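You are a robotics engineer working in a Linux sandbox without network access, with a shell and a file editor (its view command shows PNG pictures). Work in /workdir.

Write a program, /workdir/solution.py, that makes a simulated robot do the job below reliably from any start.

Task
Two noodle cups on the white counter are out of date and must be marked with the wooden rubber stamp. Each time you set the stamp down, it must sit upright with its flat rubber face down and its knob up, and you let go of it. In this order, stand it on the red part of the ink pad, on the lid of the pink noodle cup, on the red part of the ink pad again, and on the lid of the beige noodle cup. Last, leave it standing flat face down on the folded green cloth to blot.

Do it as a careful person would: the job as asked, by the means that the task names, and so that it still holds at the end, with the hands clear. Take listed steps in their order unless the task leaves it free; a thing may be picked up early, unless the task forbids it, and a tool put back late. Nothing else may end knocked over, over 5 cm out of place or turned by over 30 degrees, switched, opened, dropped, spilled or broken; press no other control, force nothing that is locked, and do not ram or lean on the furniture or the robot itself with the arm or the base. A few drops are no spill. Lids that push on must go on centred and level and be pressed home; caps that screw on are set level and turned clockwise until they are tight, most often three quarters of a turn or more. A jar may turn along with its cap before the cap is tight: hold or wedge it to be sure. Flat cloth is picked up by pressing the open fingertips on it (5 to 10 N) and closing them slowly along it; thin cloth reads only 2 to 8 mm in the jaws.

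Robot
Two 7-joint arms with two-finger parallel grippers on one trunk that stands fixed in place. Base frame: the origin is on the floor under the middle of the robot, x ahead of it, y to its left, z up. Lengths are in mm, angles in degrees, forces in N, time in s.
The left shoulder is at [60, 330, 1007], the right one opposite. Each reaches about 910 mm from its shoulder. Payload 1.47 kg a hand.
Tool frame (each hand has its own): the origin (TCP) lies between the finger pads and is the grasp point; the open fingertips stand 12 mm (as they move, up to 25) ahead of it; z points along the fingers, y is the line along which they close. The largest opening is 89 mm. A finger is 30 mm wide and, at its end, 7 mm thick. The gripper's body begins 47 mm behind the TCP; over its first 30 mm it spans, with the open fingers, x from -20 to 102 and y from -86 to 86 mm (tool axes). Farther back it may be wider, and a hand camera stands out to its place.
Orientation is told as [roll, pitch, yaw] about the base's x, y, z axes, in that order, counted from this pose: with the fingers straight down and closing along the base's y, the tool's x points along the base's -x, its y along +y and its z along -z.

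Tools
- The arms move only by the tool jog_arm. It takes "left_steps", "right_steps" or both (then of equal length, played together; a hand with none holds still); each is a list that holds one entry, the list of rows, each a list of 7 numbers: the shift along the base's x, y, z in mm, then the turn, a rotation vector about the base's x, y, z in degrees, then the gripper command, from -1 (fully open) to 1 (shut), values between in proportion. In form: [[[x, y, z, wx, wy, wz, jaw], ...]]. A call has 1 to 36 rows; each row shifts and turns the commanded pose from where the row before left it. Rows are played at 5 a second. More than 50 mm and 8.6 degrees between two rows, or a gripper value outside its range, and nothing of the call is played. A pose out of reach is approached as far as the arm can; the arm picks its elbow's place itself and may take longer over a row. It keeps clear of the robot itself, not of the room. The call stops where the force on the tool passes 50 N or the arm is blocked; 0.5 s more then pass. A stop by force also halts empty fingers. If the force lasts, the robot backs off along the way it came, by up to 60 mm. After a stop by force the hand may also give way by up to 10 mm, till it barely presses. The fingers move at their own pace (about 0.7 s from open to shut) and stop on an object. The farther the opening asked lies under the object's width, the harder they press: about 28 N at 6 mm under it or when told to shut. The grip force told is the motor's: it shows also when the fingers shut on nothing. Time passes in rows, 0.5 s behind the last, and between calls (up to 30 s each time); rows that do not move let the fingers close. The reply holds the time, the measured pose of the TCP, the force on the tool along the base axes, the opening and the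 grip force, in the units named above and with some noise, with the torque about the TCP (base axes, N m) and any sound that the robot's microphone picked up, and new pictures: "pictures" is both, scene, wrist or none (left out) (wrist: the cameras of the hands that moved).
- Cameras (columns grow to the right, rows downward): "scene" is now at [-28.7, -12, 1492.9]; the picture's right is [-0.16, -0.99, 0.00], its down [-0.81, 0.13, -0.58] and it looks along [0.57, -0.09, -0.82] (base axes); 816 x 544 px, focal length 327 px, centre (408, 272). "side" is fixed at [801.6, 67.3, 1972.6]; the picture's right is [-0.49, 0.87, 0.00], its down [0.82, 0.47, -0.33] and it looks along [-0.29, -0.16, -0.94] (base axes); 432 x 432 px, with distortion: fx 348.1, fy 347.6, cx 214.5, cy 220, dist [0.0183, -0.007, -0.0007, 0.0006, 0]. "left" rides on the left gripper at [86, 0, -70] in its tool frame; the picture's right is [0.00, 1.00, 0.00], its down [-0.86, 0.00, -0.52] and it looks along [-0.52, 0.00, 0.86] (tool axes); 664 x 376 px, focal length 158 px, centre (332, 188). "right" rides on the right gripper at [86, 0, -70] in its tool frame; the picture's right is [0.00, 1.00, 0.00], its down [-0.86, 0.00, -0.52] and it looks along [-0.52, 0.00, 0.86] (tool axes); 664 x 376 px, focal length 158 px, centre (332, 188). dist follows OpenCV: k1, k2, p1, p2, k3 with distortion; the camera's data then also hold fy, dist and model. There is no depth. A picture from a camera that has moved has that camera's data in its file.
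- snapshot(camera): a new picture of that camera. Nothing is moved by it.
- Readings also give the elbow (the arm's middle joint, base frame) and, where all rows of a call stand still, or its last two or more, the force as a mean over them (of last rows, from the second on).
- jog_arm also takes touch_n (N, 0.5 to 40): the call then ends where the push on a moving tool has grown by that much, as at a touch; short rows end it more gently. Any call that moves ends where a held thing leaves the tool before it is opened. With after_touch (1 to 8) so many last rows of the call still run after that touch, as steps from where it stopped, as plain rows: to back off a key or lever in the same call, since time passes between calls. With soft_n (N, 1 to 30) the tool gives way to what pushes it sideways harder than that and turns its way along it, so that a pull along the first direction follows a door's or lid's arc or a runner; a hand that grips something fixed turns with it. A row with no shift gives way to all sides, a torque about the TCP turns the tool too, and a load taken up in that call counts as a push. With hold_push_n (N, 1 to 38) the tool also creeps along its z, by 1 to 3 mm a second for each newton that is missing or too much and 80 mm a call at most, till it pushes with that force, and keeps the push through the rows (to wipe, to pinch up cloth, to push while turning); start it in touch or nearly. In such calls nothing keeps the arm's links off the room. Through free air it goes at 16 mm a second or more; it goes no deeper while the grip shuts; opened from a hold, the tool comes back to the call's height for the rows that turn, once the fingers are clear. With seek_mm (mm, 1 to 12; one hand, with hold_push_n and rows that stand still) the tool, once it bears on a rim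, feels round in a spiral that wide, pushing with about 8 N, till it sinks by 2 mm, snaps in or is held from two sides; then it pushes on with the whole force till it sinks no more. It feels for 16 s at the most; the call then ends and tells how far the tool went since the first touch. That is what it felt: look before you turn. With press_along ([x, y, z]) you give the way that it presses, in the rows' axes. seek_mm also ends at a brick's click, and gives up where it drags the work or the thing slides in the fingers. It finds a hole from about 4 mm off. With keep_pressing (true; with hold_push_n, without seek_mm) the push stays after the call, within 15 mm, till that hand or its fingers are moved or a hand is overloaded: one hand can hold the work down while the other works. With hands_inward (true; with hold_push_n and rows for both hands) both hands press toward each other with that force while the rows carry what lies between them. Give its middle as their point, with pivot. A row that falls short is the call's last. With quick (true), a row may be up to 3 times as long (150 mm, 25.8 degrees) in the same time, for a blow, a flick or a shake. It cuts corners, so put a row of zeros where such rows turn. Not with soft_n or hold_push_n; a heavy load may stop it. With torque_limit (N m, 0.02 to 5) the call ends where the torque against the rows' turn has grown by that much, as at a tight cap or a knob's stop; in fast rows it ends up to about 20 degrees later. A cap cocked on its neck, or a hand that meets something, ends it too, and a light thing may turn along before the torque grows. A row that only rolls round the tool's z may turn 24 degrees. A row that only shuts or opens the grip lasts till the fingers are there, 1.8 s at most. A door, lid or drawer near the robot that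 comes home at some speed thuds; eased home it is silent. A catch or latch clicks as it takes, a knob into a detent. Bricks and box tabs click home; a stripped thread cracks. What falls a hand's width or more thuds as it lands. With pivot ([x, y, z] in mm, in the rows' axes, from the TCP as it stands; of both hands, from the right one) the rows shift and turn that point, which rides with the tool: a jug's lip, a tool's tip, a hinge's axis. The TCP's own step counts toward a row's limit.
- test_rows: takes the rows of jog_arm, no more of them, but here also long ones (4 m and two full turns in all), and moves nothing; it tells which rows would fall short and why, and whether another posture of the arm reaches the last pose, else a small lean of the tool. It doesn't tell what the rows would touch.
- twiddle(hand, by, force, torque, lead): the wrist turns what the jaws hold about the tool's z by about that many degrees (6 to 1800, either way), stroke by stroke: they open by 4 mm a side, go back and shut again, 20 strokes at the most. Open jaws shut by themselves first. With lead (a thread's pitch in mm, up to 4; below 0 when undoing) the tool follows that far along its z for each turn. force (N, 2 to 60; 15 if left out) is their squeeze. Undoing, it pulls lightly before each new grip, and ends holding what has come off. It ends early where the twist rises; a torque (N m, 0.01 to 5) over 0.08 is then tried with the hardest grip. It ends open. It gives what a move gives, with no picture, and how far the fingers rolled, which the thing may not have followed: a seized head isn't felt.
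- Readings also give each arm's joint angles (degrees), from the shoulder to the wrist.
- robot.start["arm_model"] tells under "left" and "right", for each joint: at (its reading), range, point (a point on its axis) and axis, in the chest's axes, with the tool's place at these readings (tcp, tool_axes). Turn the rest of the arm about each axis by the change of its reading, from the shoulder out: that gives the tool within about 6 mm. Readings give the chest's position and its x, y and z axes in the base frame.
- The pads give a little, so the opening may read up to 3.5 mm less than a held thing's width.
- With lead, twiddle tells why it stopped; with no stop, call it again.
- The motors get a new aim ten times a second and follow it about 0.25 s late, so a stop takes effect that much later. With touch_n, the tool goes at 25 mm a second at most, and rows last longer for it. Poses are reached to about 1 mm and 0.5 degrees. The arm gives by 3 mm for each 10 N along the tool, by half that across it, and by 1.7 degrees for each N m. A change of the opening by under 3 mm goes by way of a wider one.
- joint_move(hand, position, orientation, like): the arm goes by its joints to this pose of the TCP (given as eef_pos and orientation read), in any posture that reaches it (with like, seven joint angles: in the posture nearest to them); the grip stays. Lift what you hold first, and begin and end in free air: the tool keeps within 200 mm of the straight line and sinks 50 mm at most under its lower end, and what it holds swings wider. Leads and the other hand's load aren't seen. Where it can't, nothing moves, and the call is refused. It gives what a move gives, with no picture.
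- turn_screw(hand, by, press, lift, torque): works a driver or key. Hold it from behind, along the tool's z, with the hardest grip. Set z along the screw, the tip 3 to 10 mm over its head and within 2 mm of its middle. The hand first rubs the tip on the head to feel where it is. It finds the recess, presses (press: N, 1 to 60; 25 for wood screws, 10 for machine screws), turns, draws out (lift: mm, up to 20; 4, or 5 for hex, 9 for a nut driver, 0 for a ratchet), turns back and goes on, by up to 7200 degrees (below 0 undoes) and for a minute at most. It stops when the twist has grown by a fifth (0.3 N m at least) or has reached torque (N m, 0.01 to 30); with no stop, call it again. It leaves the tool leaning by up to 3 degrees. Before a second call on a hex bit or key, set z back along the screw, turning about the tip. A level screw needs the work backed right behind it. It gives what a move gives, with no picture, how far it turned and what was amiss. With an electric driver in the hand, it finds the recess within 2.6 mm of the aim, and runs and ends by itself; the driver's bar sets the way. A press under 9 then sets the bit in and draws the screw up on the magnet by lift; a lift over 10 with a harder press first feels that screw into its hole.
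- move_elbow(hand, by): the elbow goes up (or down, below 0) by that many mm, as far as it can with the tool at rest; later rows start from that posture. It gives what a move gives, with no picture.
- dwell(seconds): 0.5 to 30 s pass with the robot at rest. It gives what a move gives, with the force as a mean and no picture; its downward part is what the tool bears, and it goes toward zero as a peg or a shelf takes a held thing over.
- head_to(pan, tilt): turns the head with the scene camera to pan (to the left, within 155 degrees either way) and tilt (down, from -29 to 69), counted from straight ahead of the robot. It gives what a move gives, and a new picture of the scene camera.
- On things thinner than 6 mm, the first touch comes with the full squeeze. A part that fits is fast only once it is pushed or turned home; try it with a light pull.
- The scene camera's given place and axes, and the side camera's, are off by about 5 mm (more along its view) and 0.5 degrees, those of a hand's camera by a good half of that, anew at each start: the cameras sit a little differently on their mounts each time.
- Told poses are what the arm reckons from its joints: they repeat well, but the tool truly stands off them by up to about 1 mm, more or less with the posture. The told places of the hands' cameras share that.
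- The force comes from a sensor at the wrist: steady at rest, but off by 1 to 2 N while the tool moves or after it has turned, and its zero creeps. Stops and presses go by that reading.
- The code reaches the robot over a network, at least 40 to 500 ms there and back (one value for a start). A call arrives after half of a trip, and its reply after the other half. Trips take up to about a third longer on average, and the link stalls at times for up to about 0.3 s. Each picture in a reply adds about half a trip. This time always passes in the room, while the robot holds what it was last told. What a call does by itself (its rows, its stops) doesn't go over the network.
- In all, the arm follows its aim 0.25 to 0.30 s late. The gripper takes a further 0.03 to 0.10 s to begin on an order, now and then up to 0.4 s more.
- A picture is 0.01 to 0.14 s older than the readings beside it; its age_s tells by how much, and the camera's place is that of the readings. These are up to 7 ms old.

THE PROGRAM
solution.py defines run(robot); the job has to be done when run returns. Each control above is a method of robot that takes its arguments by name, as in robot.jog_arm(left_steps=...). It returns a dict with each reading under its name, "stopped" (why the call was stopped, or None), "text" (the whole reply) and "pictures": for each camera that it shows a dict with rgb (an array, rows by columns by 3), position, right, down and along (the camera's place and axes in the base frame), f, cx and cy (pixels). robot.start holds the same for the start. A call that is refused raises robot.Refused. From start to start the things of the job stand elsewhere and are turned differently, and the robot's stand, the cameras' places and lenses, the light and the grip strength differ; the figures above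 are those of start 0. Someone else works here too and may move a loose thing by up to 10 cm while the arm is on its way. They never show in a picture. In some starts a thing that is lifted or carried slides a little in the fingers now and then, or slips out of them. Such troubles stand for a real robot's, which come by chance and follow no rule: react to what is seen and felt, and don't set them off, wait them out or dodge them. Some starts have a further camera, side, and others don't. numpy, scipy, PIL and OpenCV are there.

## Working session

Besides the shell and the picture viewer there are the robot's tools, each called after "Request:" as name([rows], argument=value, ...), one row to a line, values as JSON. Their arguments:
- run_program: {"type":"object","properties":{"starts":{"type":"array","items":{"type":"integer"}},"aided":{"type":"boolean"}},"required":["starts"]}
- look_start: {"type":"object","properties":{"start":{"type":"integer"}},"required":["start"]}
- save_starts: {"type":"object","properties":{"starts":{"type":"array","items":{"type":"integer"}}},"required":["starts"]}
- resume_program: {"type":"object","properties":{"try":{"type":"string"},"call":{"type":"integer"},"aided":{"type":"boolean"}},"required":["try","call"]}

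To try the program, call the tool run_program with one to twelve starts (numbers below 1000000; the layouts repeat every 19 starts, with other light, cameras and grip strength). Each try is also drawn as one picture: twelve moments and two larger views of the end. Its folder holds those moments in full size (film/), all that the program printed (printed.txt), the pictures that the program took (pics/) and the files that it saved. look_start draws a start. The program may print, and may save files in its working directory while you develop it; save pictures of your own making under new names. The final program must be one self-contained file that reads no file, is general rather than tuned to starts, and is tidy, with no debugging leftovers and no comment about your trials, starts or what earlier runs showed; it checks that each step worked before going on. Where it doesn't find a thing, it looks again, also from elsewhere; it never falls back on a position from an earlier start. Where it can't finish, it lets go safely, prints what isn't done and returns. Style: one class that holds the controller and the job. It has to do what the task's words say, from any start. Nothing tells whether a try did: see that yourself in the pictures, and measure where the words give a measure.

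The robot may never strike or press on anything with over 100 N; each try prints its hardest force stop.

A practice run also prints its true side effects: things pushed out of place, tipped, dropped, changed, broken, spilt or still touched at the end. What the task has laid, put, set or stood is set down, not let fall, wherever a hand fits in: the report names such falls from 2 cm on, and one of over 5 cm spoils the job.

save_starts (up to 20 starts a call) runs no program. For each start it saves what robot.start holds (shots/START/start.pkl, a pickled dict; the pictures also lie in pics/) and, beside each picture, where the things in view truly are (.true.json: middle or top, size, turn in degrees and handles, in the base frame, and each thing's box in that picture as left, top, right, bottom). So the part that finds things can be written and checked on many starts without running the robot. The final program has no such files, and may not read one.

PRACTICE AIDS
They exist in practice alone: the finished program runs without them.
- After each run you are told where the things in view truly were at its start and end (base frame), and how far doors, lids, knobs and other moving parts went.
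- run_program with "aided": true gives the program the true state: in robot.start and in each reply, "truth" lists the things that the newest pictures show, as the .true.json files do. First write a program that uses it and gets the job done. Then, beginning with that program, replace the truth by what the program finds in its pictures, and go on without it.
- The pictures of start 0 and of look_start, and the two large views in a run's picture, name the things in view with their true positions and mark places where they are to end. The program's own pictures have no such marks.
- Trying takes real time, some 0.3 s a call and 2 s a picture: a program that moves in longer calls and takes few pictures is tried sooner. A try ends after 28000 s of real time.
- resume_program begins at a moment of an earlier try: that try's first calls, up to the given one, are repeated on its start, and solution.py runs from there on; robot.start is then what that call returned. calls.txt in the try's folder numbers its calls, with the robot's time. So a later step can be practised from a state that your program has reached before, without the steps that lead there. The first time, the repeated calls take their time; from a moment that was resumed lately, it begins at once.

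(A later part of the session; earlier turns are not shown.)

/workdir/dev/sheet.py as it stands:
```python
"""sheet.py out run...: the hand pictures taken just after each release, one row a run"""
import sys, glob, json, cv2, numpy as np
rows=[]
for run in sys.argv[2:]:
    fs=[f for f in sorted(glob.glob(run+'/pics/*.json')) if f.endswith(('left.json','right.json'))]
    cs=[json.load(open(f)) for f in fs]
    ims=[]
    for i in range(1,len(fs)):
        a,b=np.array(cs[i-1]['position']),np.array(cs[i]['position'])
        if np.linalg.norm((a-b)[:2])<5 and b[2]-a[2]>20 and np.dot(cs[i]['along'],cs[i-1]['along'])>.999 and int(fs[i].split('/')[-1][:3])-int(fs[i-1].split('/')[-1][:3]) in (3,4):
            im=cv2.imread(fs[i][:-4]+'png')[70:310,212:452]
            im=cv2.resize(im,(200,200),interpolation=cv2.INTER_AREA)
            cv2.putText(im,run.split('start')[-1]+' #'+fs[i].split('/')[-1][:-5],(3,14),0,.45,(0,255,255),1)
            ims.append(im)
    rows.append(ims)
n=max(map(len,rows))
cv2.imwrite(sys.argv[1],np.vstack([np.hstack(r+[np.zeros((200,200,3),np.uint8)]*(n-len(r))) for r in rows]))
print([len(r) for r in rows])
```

Request:
run_program(starts=[179,180,181,182,183,184,185,186,187,188,189,190])

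```text
start 179: the program ran to its end; ended at 206 s after 149 calls; force stops 0; side effects: none; picture: runs/048_start179/film.png
truly, at the start (base frame, mm): rubber stamp middle [506.0, 108.0, 839.0], turned 38.0 degrees; ink pad top [538.0, -61.0, 814.0], turned -98.0 degrees; prawn noodle cup middle [709.0, 114.0, 856.0], turned -166.0 degrees; mushroom noodle cup middle [600.0, -239.0, 856.0], turned -99.0 degrees; folded cleaning cloth middle [603.0, 396.0, 810.0], turned -105.0 degrees; ink pad middle [574.0, -66.0, 808.0], turned -98.0 degrees
truly, at the end (base frame, mm): rubber stamp middle [608.0, 395.0, 859.0], turned 138.0 degrees; ink pad top [538.0, -61.0, 814.0], turned -98.0 degrees; prawn noodle cup middle [709.0, 114.0, 856.0], turned -166.0 degrees; mushroom noodle cup middle [600.0, -239.0, 856.0], turned -99.0 degrees; folded cleaning cloth middle [603.0, 396.0, 810.0], turned -105.0 degrees; scan key middle [665.0, 610.0, 829.0], slid to -0.0 (shut 0.0, open 2.0)
truly, parts that move: scan key slides from 0 (shut) to 2 (open) mm: -0 at the start, -0 to -0 on the way, -0 at the end; left counter drawer slides from 0 (shut) to 380 (open) mm: 0 at the start, 0 to 0 on the way, 0 at the end; shop scale tare button slides from 0 (shut) to 2 (open) mm: -0 at the start, -0 to -0 on the way, -0 at the end; biscuit price key slides from 0 (shut) to 2 (open) mm: -0 at the start, -0 to -0 on the way, -0 at the end; rusk price key slides from 0 (shut) to 2 (open) mm: -0 at the start, -0 to -0 on the way, -0 at the end; sweets price key slides from 0 (shut) to 2 (open) mm: -0 at the start, -0 to -0 on the way, -0 at the end; print key slides from 0 (shut) to 2 (open) mm: -0 at the start, -0 to -0 on the way, -0 at the end; printer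 lid turns from 0 (shut) to 105 (open) degrees: -0 at the start, -0 to -0 on the way, -0 at the end
Both cups are stamped and the stamp stands on the cloth.

start 180: the program ran to its end; ended at 158 s after 147 calls; force stops 0; side effects: none; picture: runs/048_start180/film.png
truly, at the start (base frame, mm): rubber stamp middle [635.0, 8.0, 839.0], turned -138.0 degrees; ink pad top [699.0, -164.0, 814.0], turned 79.0 degrees; prawn noodle cup middle [758.0, 39.0, 856.0], turned -176.0 degrees; mushroom noodle cup middle [636.0, -343.0, 856.0], turned -126.0 degrees; folded cleaning cloth middle [690.0, 241.0, 810.0], turned 110.0 degrees
truly, at the end (base frame, mm): rubber stamp middle [688.0, 241.0, 859.0], turned -46.0 degrees; ink pad top [699.0, -164.0, 814.0], turned 79.0 degrees; prawn noodle cup middle [758.0, 39.0, 856.0], turned -176.0 degrees; mushroom noodle cup middle [636.0, -343.0, 856.0], turned -126.0 degrees; folded cleaning cloth middle [690.0, 241.0, 810.0], turned 110.0 degrees
truly, parts that move: left counter drawer slides from 0 (shut) to 380 (open) mm: 0 at the start, 0 to 0 on the way, 0 at the end; shop scale tare button slides from 0 (shut) to 2 (open) mm: -0 at the start, -0 to -0 on the way, -0 at the end; biscuit price key slides from 0 (shut) to 2 (open) mm: -0 at the start, -0 to -0 on the way, -0 at the end; rusk price key slides from 0 (shut) to 2 (open) mm: -0 at the start, -0 to -0 on the way, -0 at the end; sweets price key slides from 0 (shut) to 2 (open) mm: -0 at the start, -0 to -0 on the way, -0 at the end; print key slides from 0 (shut) to 2 (open) mm: -0 at the start, -0 to -0 on the way, -0 at the end; printer lid turns from 0 (shut) to 105 (open) degrees: -0 at the start, -0 to -0 on the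 way, -0 at the end; scan key slides from 0 (shut) to 2 (open) mm: -0 at the start, -0 to -0 on the way, -0 at the end
Both cups are stamped and the stamp stands on the cloth.

start 181: the program ran to its end; ended at 185 s after 150 calls; force stops 0; side effects: none; picture: runs/048_start181/film.png
truly, at the start (base frame, mm): rubber stamp middle [717.0, 100.0, 839.0], turned -143.0 degrees; ink pad top [810.0, -94.0, 814.0], turned 83.0 degrees; prawn noodle cup middle [830.0, 70.0, 856.0], turned -90.0 degrees; mushroom noodle cup middle [804.0, -403.0, 856.0], turned 31.0 degrees; folded cleaning cloth middle [766.0, 253.0, 810.0], turned -71.0 degrees
truly, at the end (base frame, mm): rubber stamp middle [740.0, 236.0, 859.0], turned -59.0 degrees; ink pad top [810.0, -94.0, 814.0], turned 83.0 degrees; prawn noodle cup middle [830.0, 70.0, 856.0], turned -90.0 degrees; mushroom noodle cup middle [804.0, -403.0, 856.0], turned 31.0 degrees; folded cleaning cloth middle [766.0, 253.0, 810.0], turned -71.0 degrees
truly, parts that move: shop scale tare button slides from 0 (shut) to 2 (open) mm: -0 at the start, -0 to -0 on the way, -0 at the end; biscuit price key slides from 0 (shut) to 2 (open) mm: -0 at the start, -0 to -0 on the way, -0 at the end; rusk price key slides from 0 (shut) to 2 (open) mm: -0 at the start, -0 to -0 on the way, -0 at the end; sweets price key slides from 0 (shut) to 2 (open) mm: -0 at the start, -0 to -0 on the way, -0 at the end; print key slides from 0 (shut) to 2 (open) mm: -0 at the start, -0 to -0 on the way, -0 at the end; left counter drawer slides from 0 (shut) to 380 (open) mm: 0 at the start, 0 to 0 on the way, 0 at the end; printer lid turns from 0 (shut) to 105 (open) degrees: -0 at the start, -0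 to -0 on the way, -0 at the end; right counter drawer slides from 0 (shut) to 380 (open) mm: 0 at the start, 0 to 0 on the way, 0 at the end
Both cups are stamped and the stamp stands on the cloth.

start 182: the program ran to its end; ended at 181 s after 152 calls; force stops 0; side effects: none; picture: runs/048_start182/film.png
truly, at the start (base frame, mm): rubber stamp middle [637.0, -96.0, 839.0], turned 45.0 degrees; ink pad top [530.0, -179.0, 814.0], turned -178.0 degrees; prawn noodle cup middle [638.0, 61.0, 856.0], turned 49.0 degrees; mushroom noodle cup middle [694.0, -516.0, 856.0], turned -108.0 degrees; folded cleaning cloth middle [662.0, 319.0, 810.0], turned 44.0 degrees; ink pad middle [531.0, -215.0, 808.0], turned -178.0 degrees
truly, at the end (base frame, mm): rubber stamp middle [662.0, 316.0, 859.0], turned -29.0 degrees; ink pad top [530.0, -179.0, 814.0], turned -178.0 degrees; prawn noodle cup middle [638.0, 61.0, 856.0], turned 49.0 degrees; mushroom noodle cup middle [694.0, -516.0, 856.0], turned -108.0 degrees; folded cleaning cloth middle [662.0, 319.0, 810.0], turned 44.0 degrees; scan key middle [665.0, 560.0, 829.0], slid to -0.0 (shut 0.0, open 2.0); price checker middle [680.0, 560.0, 814.0], turned -90.0 degrees
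truly, parts that move: scan key slides from 0 (shut) to 2 (open) mm: -0 at the start, -0 to -0 on the way, -0 at the end; print key slides from 0 (shut) to 2 (open) mm: -0 at the start, -0 to -0 on the way, -0 at the end; sweets price key slides from 0 (shut) to 2 (open) mm: -0 at the start, -0 to -0 on the way, -0 at the end; rusk price key slides from 0 (shut) to 2 (open) mm: -0 at the start, -0 to -0 on the way, -0 at the end; biscuit price key slides from 0 (shut) to 2 (open) mm: -0 at the start, -0 to -0 on the way, -0 at the end; shop scale tare button slides from 0 (shut) to 2 (open) mm: -0 at the start, -0 to -0 on the way, -0 at the end; left counter drawer slides from 0 (shut) to 380 (open) mm: 0 at the start, 0 to 0 on the way, 0 at the end; printer lid turns from 0 (shut) to 105 (open) degrees: -0 at the start, -0 to -0 on the way, -0 at the end
Both cups are stamped and the stamp stands on the cloth.

start 183: the program ran to its end; ended at 174 s after 147 calls; force stops 0; side effects: none; picture: runs/048_start183/film.png
truly, at the start (base frame, mm): rubber stamp middle [514.0, -87.0, 839.0], turned -26.0 degrees; ink pad top [713.0, -78.0, 814.0], turned 68.0 degrees; prawn noodle cup middle [662.0, 111.0, 856.0], turned 7.0 degrees; mushroom noodle cup middle [564.0, -252.0, 856.0], turned 110.0 degrees; folded cleaning cloth middle [564.0, 323.0, 810.0], turned -68.0 degrees
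truly, at the end (base frame, mm): rubber stamp middle [566.0, 325.0, 859.0], turned -52.0 degrees; ink pad top [713.0, -78.0, 814.0], turned 68.0 degrees; prawn noodle cup middle [662.0, 111.0, 856.0], turned 7.0 degrees; mushroom noodle cup middle [564.0, -252.0, 856.0], turned 110.0 degrees; folded cleaning cloth middle [564.0, 323.0, 810.0], turned -68.0 degrees; scan key middle [665.0, 560.0, 829.0], slid to -0.0 (shut 0.0, open 2.0); price checker middle [680.0, 560.0, 814.0], turned -90.0 degrees
truly, parts that move: scan key slides from 0 (shut) to 2 (open) mm: -0 at the start, -0 to -0 on the way, -0 at the end; left counter drawer slides from 0 (shut) to 380 (open) mm: 0 at the start, 0 to 0 on the way, 0 at the end; sweets price key slides from 0 (shut) to 2 (open) mm: -0 at the start, -0 to -0 on the way, -0 at the end; rusk price key slides from 0 (shut) to 2 (open) mm: -0 at the start, -0 to -0 on the way, -0 at the end; print key slides from 0 (shut) to 2 (open) mm: -0 at the start, -0 to -0 on the way, -0 at the end; biscuit price key slides from 0 (shut) to 2 (open) mm: -0 at the start, -0 to -0 on the way, -0 at the end; shop scale tare button slides from 0 (shut) to 2 (open) mm: -0 at the start, -0 to -0 on the way, -0 at the end; printer lid turns from 0 (shut) to 105 (open) degrees: -0 at the start, -0 to -0 on the way, -0 at the end
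Both cups are stamped and the stamp stands on the cloth.

start 184: the program ran to its end; ended at 204 s after 151 calls; force stops 0; side effects: none; picture: runs/048_start184/film.png
truly, at the start (base frame, mm): rubber stamp middle [615.0, 20.0, 839.0], turned -49.0 degrees; ink pad top [629.0, -95.0, 814.0], turned -99.0 degrees; prawn noodle cup middle [771.0, 113.0, 856.0], turned -105.0 degrees; mushroom noodle cup middle [654.0, -453.0, 856.0], turned -94.0 degrees; folded cleaning cloth middle [649.0, 338.0, 810.0], turned 31.0 degrees
truly, at the end (base frame, mm): rubber stamp middle [629.0, 316.0, 859.0], turned -41.0 degrees; ink pad top [629.0, -95.0, 814.0], turned -99.0 degrees; prawn noodle cup middle [771.0, 113.0, 856.0], turned -105.0 degrees; mushroom noodle cup middle [654.0, -453.0, 856.0], turned -94.0 degrees; folded cleaning cloth middle [649.0, 338.0, 810.0], turned 31.0 degrees
truly, parts that move: left counter drawer slides from 0 (shut) to 380 (open) mm: 0 at the start, 0 to 0 on the way, 0 at the end; biscuit price key slides from 0 (shut) to 2 (open) mm: -0 at the start, -0 to -0 on the way, -0 at the end; rusk price key slides from 0 (shut) to 2 (open) mm: -0 at the start, -0 to -0 on the way, -0 at the end; sweets price key slides from 0 (shut) to 2 (open) mm: -0 at the start, -0 to -0 on the way, -0 at the end; print key slides from 0 (shut) to 2 (open) mm: -0 at the start, -0 to -0 on the way, -0 at the end; shop scale tare button slides from 0 (shut) to 2 (open) mm: -0 at the start, -0 to -0 on the way, -0 at the end; printer lid turns from 0 (shut) to 105 (open) degrees: -0 at the start, -0 to -0 on the way, -0 at the end; right counter drawer slides from 0 (shut) to 380 (open) mm: 0 at the start, 0 to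 0 on the way, 0 at the end
Both cups are stamped and the stamp stands on the cloth.

start 185: the program ran to its end; ended at 178 s after 154 calls; force stops 0; side effects: none; picture: runs/048_start185/film.png
truly, at the start (base frame, mm): rubber stamp middle [565.0, 111.0, 839.0], turned 84.0 degrees; ink pad top [549.0, -21.0, 814.0], turned -145.0 degrees; prawn noodle cup middle [703.0, 145.0, 856.0], turned -166.0 degrees; mushroom noodle cup middle [593.0, -437.0, 856.0], turned -8.0 degrees; folded cleaning cloth middle [555.0, 384.0, 810.0], turned 40.0 degrees; ink pad middle [570.0, -51.0, 808.0], turned -145.0 degrees
truly, at the end (base frame, mm): rubber stamp middle [554.0, 386.0, 859.0], turned 114.0 degrees; ink pad top [549.0, -21.0, 814.0], turned -145.0 degrees; prawn noodle cup middle [703.0, 145.0, 856.0], turned -166.0 degrees; mushroom noodle cup middle [593.0, -437.0, 856.0], turned -8.0 degrees; folded cleaning cloth middle [555.0, 384.0, 810.0], turned 40.0 degrees; scan key middle [665.0, 610.0, 829.0], slid to -0.0 (shut 0.0, open 2.0)
truly, parts that move: scan key slides from 0 (shut) to 2 (open) mm: -0 at the start, -0 to -0 on the way, -0 at the end; biscuit price key slides from 0 (shut) to 2 (open) mm: -0 at the start, -0 to -0 on the way, -0 at the end; rusk price key slides from 0 (shut) to 2 (open) mm: -0 at the start, -0 to -0 on the way, -0 at the end; sweets price key slides from 0 (shut) to 2 (open) mm: -0 at the start, -0 to -0 on the way, -0 at the end; shop scale tare button slides from 0 (shut) to 2 (open) mm: -0 at the start, -0 to -0 on the way, -0 at the end; print key slides from 0 (shut) to 2 (open) mm: -0 at the start, -0 to -0 on the way, -0 at the end; left counter drawer slides from 0 (shut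) to 380 (open) mm: 0 at the start, 0 to 0 on the way, 0 at the end; printer lid turns from 0 (shut) to 105 (open) degrees: -0 at the start, -0 to -0 on the way, -0 at the end
Both cups are stamped and the stamp stands on the cloth.

start 186: the program ran to its end; ended at 202 s after 156 calls; force stops 0; side effects: none; picture: runs/048_start186/film.png
truly, at the start (base frame, mm): rubber stamp middle [646.0, 206.0, 839.0], turned 23.0 degrees; ink pad top [699.0, -122.0, 814.0], turned 13.0 degrees; prawn noodle cup middle [711.0, 95.0, 856.0], turned -90.0 degrees; mushroom noodle cup middle [690.0, -330.0, 856.0], turned 9.0 degrees; folded cleaning cloth middle [633.0, 384.0, 810.0], turned -45.0 degrees; ink pad middle [691.0, -87.0, 808.0], turned 13.0 degrees
truly, at the end (base frame, mm): rubber stamp middle [612.0, 359.0, 859.0], turned -24.0 degrees; ink pad top [699.0, -122.0, 814.0], turned 13.0 degrees; prawn noodle cup middle [711.0, 95.0, 856.0], turned -90.0 degrees; mushroom noodle cup middle [690.0, -330.0, 856.0], turned 9.0 degrees; folded cleaning cloth middle [633.0, 384.0, 810.0], turned -45.0 degrees
truly, parts that move: shop scale tare button slides from 0 (shut) to 2 (open) mm: -0 at the start, -0 to -0 on the way, -0 at the end; biscuit price key slides from 0 (shut) to 2 (open) mm: -0 at the start, -0 to -0 on the way, -0 at the end; rusk price key slides from 0 (shut) to 2 (open) mm: -0 at the start, -0 to -0 on the way, -0 at the end; left counter drawer slides from 0 (shut) to 380 (open) mm: 0 at the start, 0 to 0 on the way, 0 at the end; sweets price key slides from 0 (shut) to 2 (open) mm: -0 at the start, -0 to -0 on the way, -0 at the end; print key slides from 0 (shut) to 2 (open) mm: -0 at the start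, -0 to -0 on the way, -0 at the end; scan key slides from 0 (shut) to 2 (open) mm: -0 at the start, -0 to -0 on the way, -0 at the end; printer lid turns from 0 (shut) to 105 (open) degrees: -0 at the start, -0 to -0 on the way, -0 at the end
Both cups are stamped and the stamp stands on the cloth.

start 187: the program ran to its end; ended at 195 s after 149 calls; force stops 0; side effects: none; picture: runs/048_start187/film.png
truly, at the start (base frame, mm): rubber stamp middle [493.0, 22.0, 839.0], turned 60.0 degrees; ink pad top [523.0, -238.0, 814.0], turned -2.0 degrees; prawn noodle cup middle [730.0, 70.0, 856.0], turned -90.0 degrees; mushroom noodle cup middle [697.0, -259.0, 856.0], turned 129.0 degrees; folded cleaning cloth middle [660.0, 267.0, 810.0], turned 90.0 degrees; ink pad middle [525.0, -202.0, 808.0], turned -2.0 degrees
truly, at the end (base frame, mm): rubber stamp middle [659.0, 267.0, 859.0], turned -29.0 degrees; ink pad top [524.0, -238.0, 814.0], turned -2.0 degrees; prawn noodle cup middle [730.0, 70.0, 856.0], turned -90.0 degrees; mushroom noodle cup middle [697.0, -259.0, 856.0], turned 129.0 degrees; folded cleaning cloth middle [660.0, 267.0, 810.0], turned 90.0 degrees; scan key middle [665.0, 560.0, 829.0], slid to -0.0 (shut 0.0, open 2.0); ink pad middle [525.0, -202.0, 808.0], turned -2.0 degrees; price checker middle [680.0, 560.0, 814.0], turned -90.0 degrees
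truly, parts that move: scan key slides from 0 (shut) to 2 (open) mm: -0 at the start, -0 to -0 on the way, -0 at the end; left counter drawer slides from 0 (shut) to 380 (open) mm: 0 at the start, 0 to 0 on the way, 0 at the end; shop scale tare button slides from 0 (shut) to 2 (open) mm: -0 at the start, -0 to -0 on the way, -0 at the end; biscuit price key slides from 0 (shut) to 2 (open) mm: -0 at the start, -0 to -0 on the way, -0 at the end; rusk price key slides from 0 (shut) to 2 (open) mm: -0 at the start, -0 to -0 on the way, -0 at the end; sweets price key slides from 0 (shut) to 2 (open) mm: -0 at the start, -0 to -0 on the way, -0 at the end; print key slides from 0 (shut) to 2 (open) mm: -0 at the start, -0 to -0 on the way, -0 at the end; printer lid turns from 0 (shut) to 105 (open) degrees: -0 at the start, -0 to -0 on the way, -0 at the end
Both cups are stamped and the stamp stands on the cloth.

start 188: the program ran to its end; ended at 264 s after 165 calls; force stops 0; side effects: none; picture: runs/048_start188/film.png
truly, at the start (base frame, mm): rubber stamp middle [607.0, -61.0, 839.0], turned 174.0 degrees; ink pad top [752.0, -62.0, 814.0], turned -124.0 degrees; prawn noodle cup middle [801.0, 120.0, 856.0], turned -2.0 degrees; mushroom noodle cup middle [714.0, -388.0, 856.0], turned -179.0 degrees; folded cleaning cloth middle [670.0, 388.0, 810.0], turned -10.0 degrees
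truly, at the end (base frame, mm): rubber stamp middle [671.0, 392.0, 859.0], turned 21.0 degrees; ink pad top [752.0, -62.0, 814.0], turned -124.0 degrees; prawn noodle cup middle [801.0, 120.0, 856.0], turned -2.0 degrees; mushroom noodle cup middle [714.0, -388.0, 856.0], turned -179.0 degrees; folded cleaning cloth middle [670.0, 388.0, 810.0], turned -10.0 degrees
truly, parts that move: left counter drawer slides from 0 (shut) to 380 (open) mm: 0 at the start, 0 to 0 on the way, 0 at the end; sweets price key slides from 0 (shut) to 2 (open) mm: -0 at the start, -0 to -0 on the way, -0 at the end; print key slides from 0 (shut) to 2 (open) mm: -0 at the start, -0 to -0 on the way, -0 at the end; rusk price key slides from 0 (shut) to 2 (open) mm: -0 at the start, -0 to -0 on the way, -0 at the end; biscuit price key slides from 0 (shut) to 2 (open) mm: -0 at the start, -0 to -0 on the way, -0 at the end; shop scale tare button slides from 0 (shut) to 2 (open) mm: -0 at the start, -0 to -0 on the way, -0 at the end; printer lid turns from 0 (shut) to 105 (open) degrees: -0 at the start, -0 to -0 on the way, -0 at the end; right counter drawer slides from 0 (shut) to 380 (open) mm: 0 at the start, 0 to 0 on the way, 0 at the end
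Both cups are stamped and the stamp stands on the cloth.

start 189: the program ran to its end; ended at 178 s after 150 calls; force stops 0; side effects: none; picture: runs/048_start189/film.png
truly, at the start (base frame, mm): rubber stamp middle [562.0, 71.0, 839.0], turned -133.0 degrees; ink pad top [626.0, -192.0, 814.0], turned 16.0 degrees; prawn noodle cup middle [780.0, 20.0, 856.0], turned -90.0 degrees; mushroom noodle cup middle [621.0, -376.0, 856.0], turned -76.0 degrees; folded cleaning cloth middle [729.0, 297.0, 810.0], turned 108.0 degrees; ink pad middle [616.0, -157.0, 808.0], turned 16.0 degrees
truly, at the end (base frame, mm): rubber stamp middle [702.0, 275.0, 859.0], turned -78.0 degrees; ink pad top [626.0, -192.0, 814.0], turned 16.0 degrees; prawn noodle cup middle [780.0, 20.0, 856.0], turned -90.0 degrees; mushroom noodle cup middle [621.0, -376.0, 856.0], turned -76.0 degrees; folded cleaning cloth middle [729.0, 297.0, 810.0], turned 108.0 degrees
truly, parts that move: shop scale tare button slides from 0 (shut) to 2 (open) mm: -0 at the start, -0 to -0 on the way, -0 at the end; biscuit price key slides from 0 (shut) to 2 (open) mm: -0 at the start, -0 to -0 on the way, -0 at the end; rusk price key slides from 0 (shut) to 2 (open) mm: -0 at the start, -0 to -0 on the way, -0 at the end; sweets price key slides from 0 (shut) to 2 (open) mm: -0 at the start, -0 to -0 on the way, -0 at the end; left counter drawer slides from 0 (shut) to 380 (open) mm: 0 at the start, 0 to 0 on the way, 0 at the end; print key slides from 0 (shut) to 2 (open) mm: -0 at the start, -0 to -0 on the way, -0 at the end; printer lid turns from 0 (shut) to 105 (open) degrees: -0 at the start, -0 to -0 on the way, -0 at the end; scan key slides from 0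 (shut) to 2 (open) mm: -0 at the start, -0 to -0 on the way, -0 at the end
Both cups are stamped and the stamp stands on the cloth.

start 190: the program ran to its end; ended at 225 s after 198 calls; force stops 0; side effects: none; picture: runs/048_start190/film.png
truly, at the start (base frame, mm): rubber stamp middle [495.0, 17.0, 839.0], turned -78.0 degrees; ink pad top [673.0, -124.0, 814.0], turned -50.0 degrees; prawn noodle cup middle [730.0, 70.0, 856.0], turned -90.0 degrees; mushroom noodle cup middle [650.0, -488.0, 856.0], turned 131.0 degrees; folded cleaning cloth middle [593.0, 312.0, 810.0], turned 146.0 degrees
truly, at the end (base frame, mm): rubber stamp middle [588.0, 306.0, 859.0], turned -107.0 degrees; ink pad top [673.0, -124.0, 814.0], turned -50.0 degrees; prawn noodle cup middle [730.0, 70.0, 856.0], turned -90.0 degrees; mushroom noodle cup middle [650.0, -488.0, 856.0], turned 131.0 degrees; folded cleaning cloth middle [593.0, 312.0, 810.0], turned 146.0 degrees; scan key middle [665.0, 560.0, 829.0], slid to -0.0 (shut 0.0, open 2.0); price checker middle [680.0, 560.0, 814.0], turned -90.0 degrees
truly, parts that move: scan key slides from 0 (shut) to 2 (open) mm: -0 at the start, -0 to -0 on the way, -0 at the end; left counter drawer slides from 0 (shut) to 380 (open) mm: 0 at the start, 0 to 0 on the way, 0 at the end; shop scale tare button slides from 0 (shut) to 2 (open) mm: -0 at the start, -0 to -0 on the way, -0 at the end; biscuit price key slides from 0 (shut) to 2 (open) mm: -0 at the start, -0 to -0 on the way, -0 at the end; rusk price key slides from 0 (shut) to 2 (open) mm: -0 at the start, -0 to -0 on the way, -0 at the end; sweets price key slides from 0 (shut) to 2 (open) mm: -0 at the start, -0 to -0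 on the way, -0 at the end; print key slides from 0 (shut) to 2 (open) mm: -0 at the start, -0 to -0 on the way, -0 at the end; printer lid turns from 0 (shut) to 105 (open) degrees: -0 at the start, -0 to -0 on the way, -0 at the end
On the way to the cloth: the stamp slipped out of the fingers.
Both cups are stamped and the stamp stands on the cloth.
```

```bash
cd /workdir; python3 dev/sheet.py my/sheet048a.png runs/048_start179 runs/048_start18[0-4]; python3 dev/sheet.py my/sheet048b.png runs/048_start18[5-9] runs/048_start190; cat runs/048_start*/printed.txt | sort | uniq -c | cut -c1-200; cmp solution.py my/solution_047.py && echo same
```

```text
[5, 5, 5, 5, 5, 5]
[5, 5, 5, 5, 5, 5]
     12 Both cups are stamped and the stamp stands on the cloth.
      1 On the way to the cloth: the stamp slipped out of the fingers.
same
```

View /workdir/my/sheet048a.png

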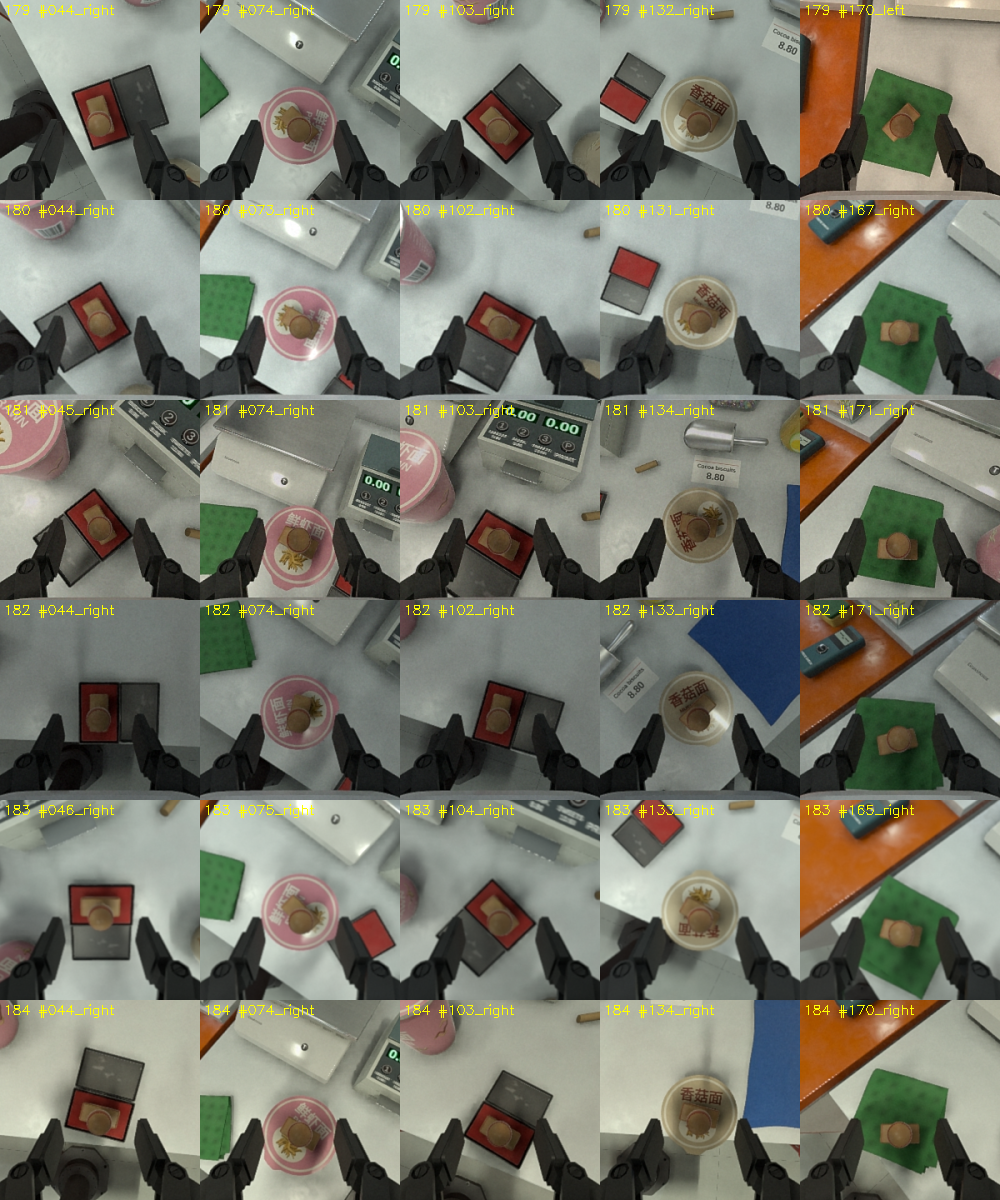

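View /workdir/my/sheet048b.png

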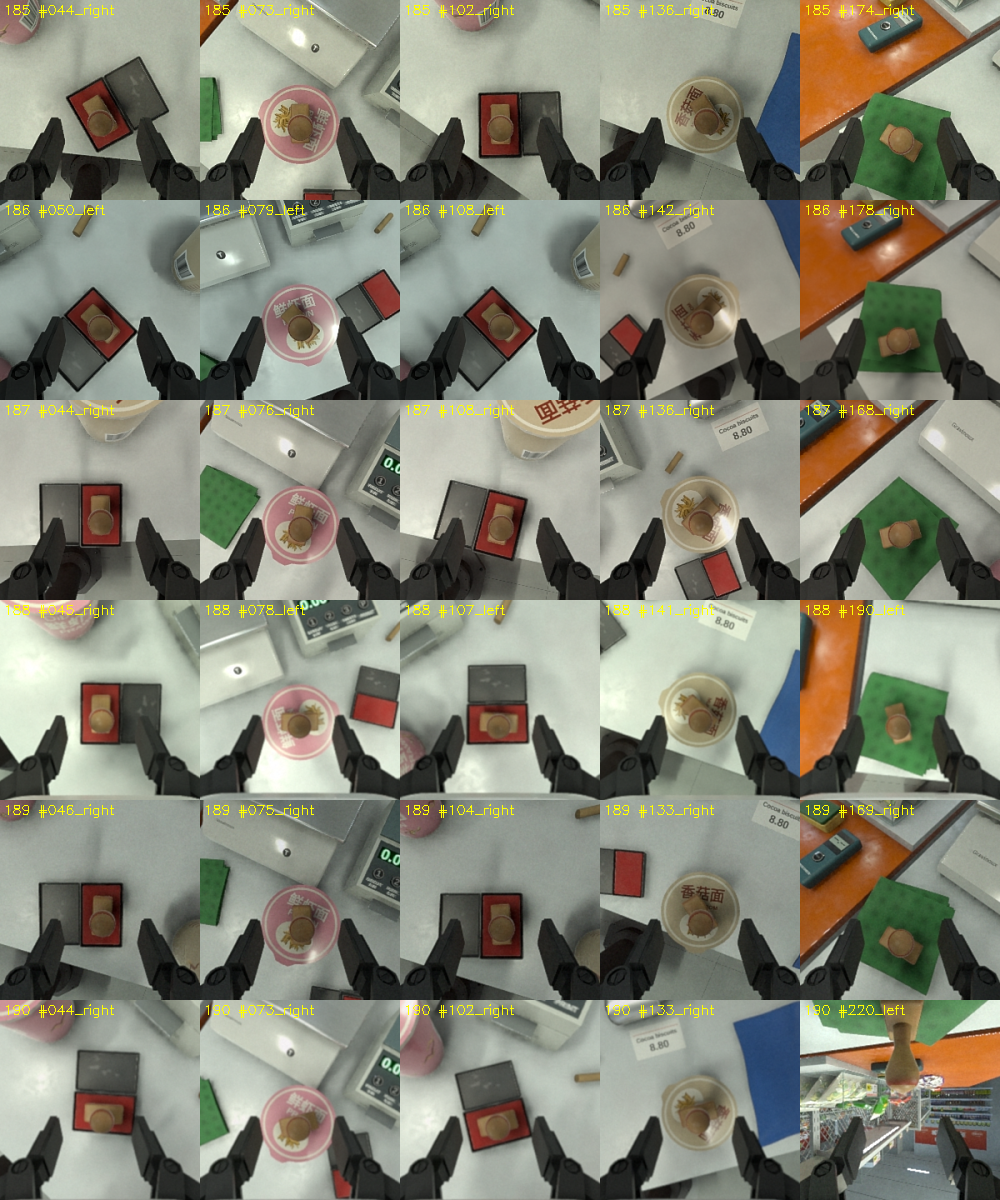

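View /workdir/runs/048_start190/film.png

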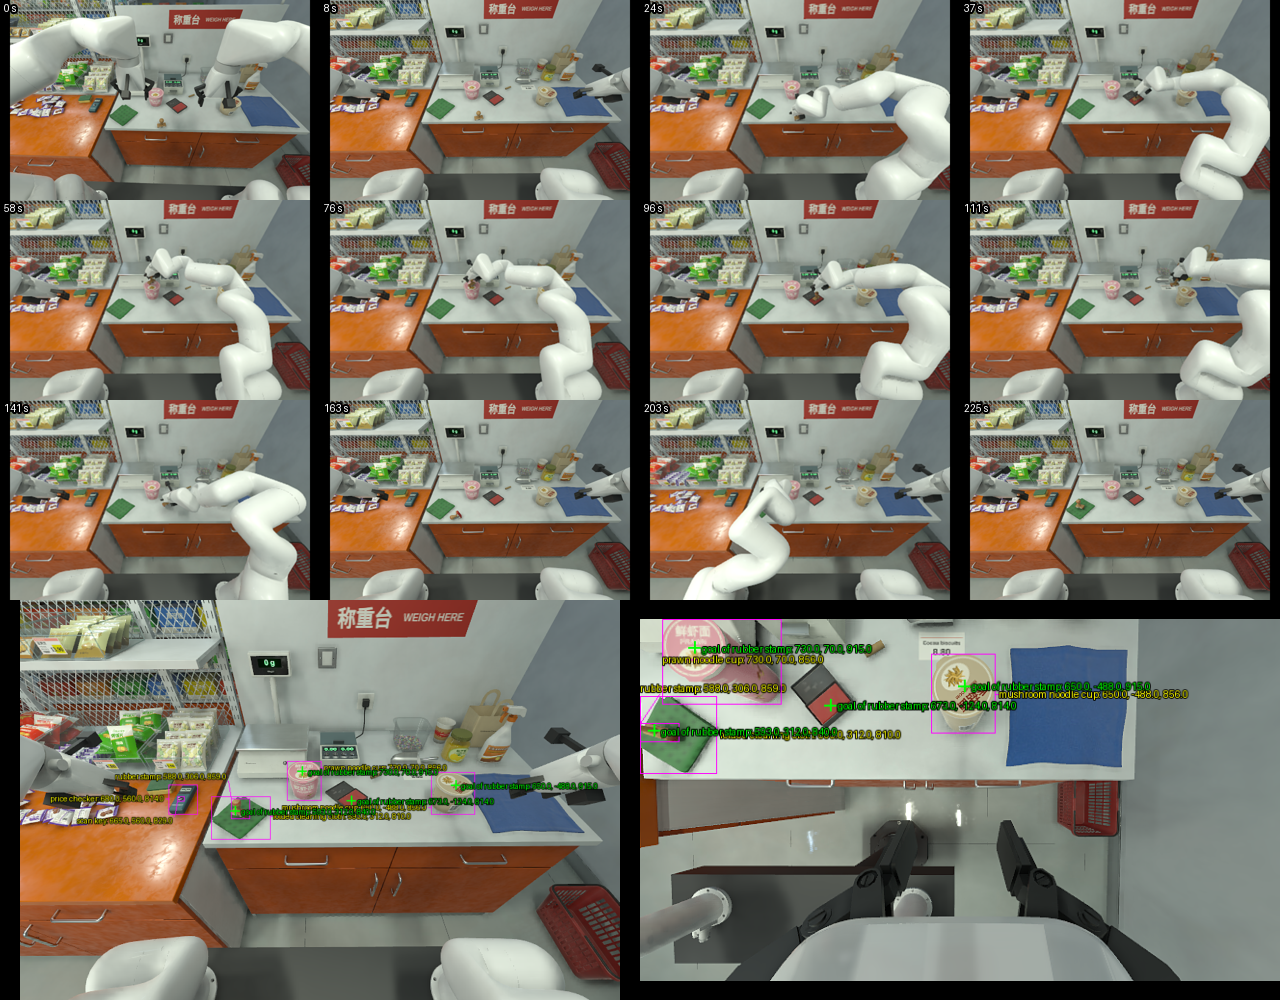

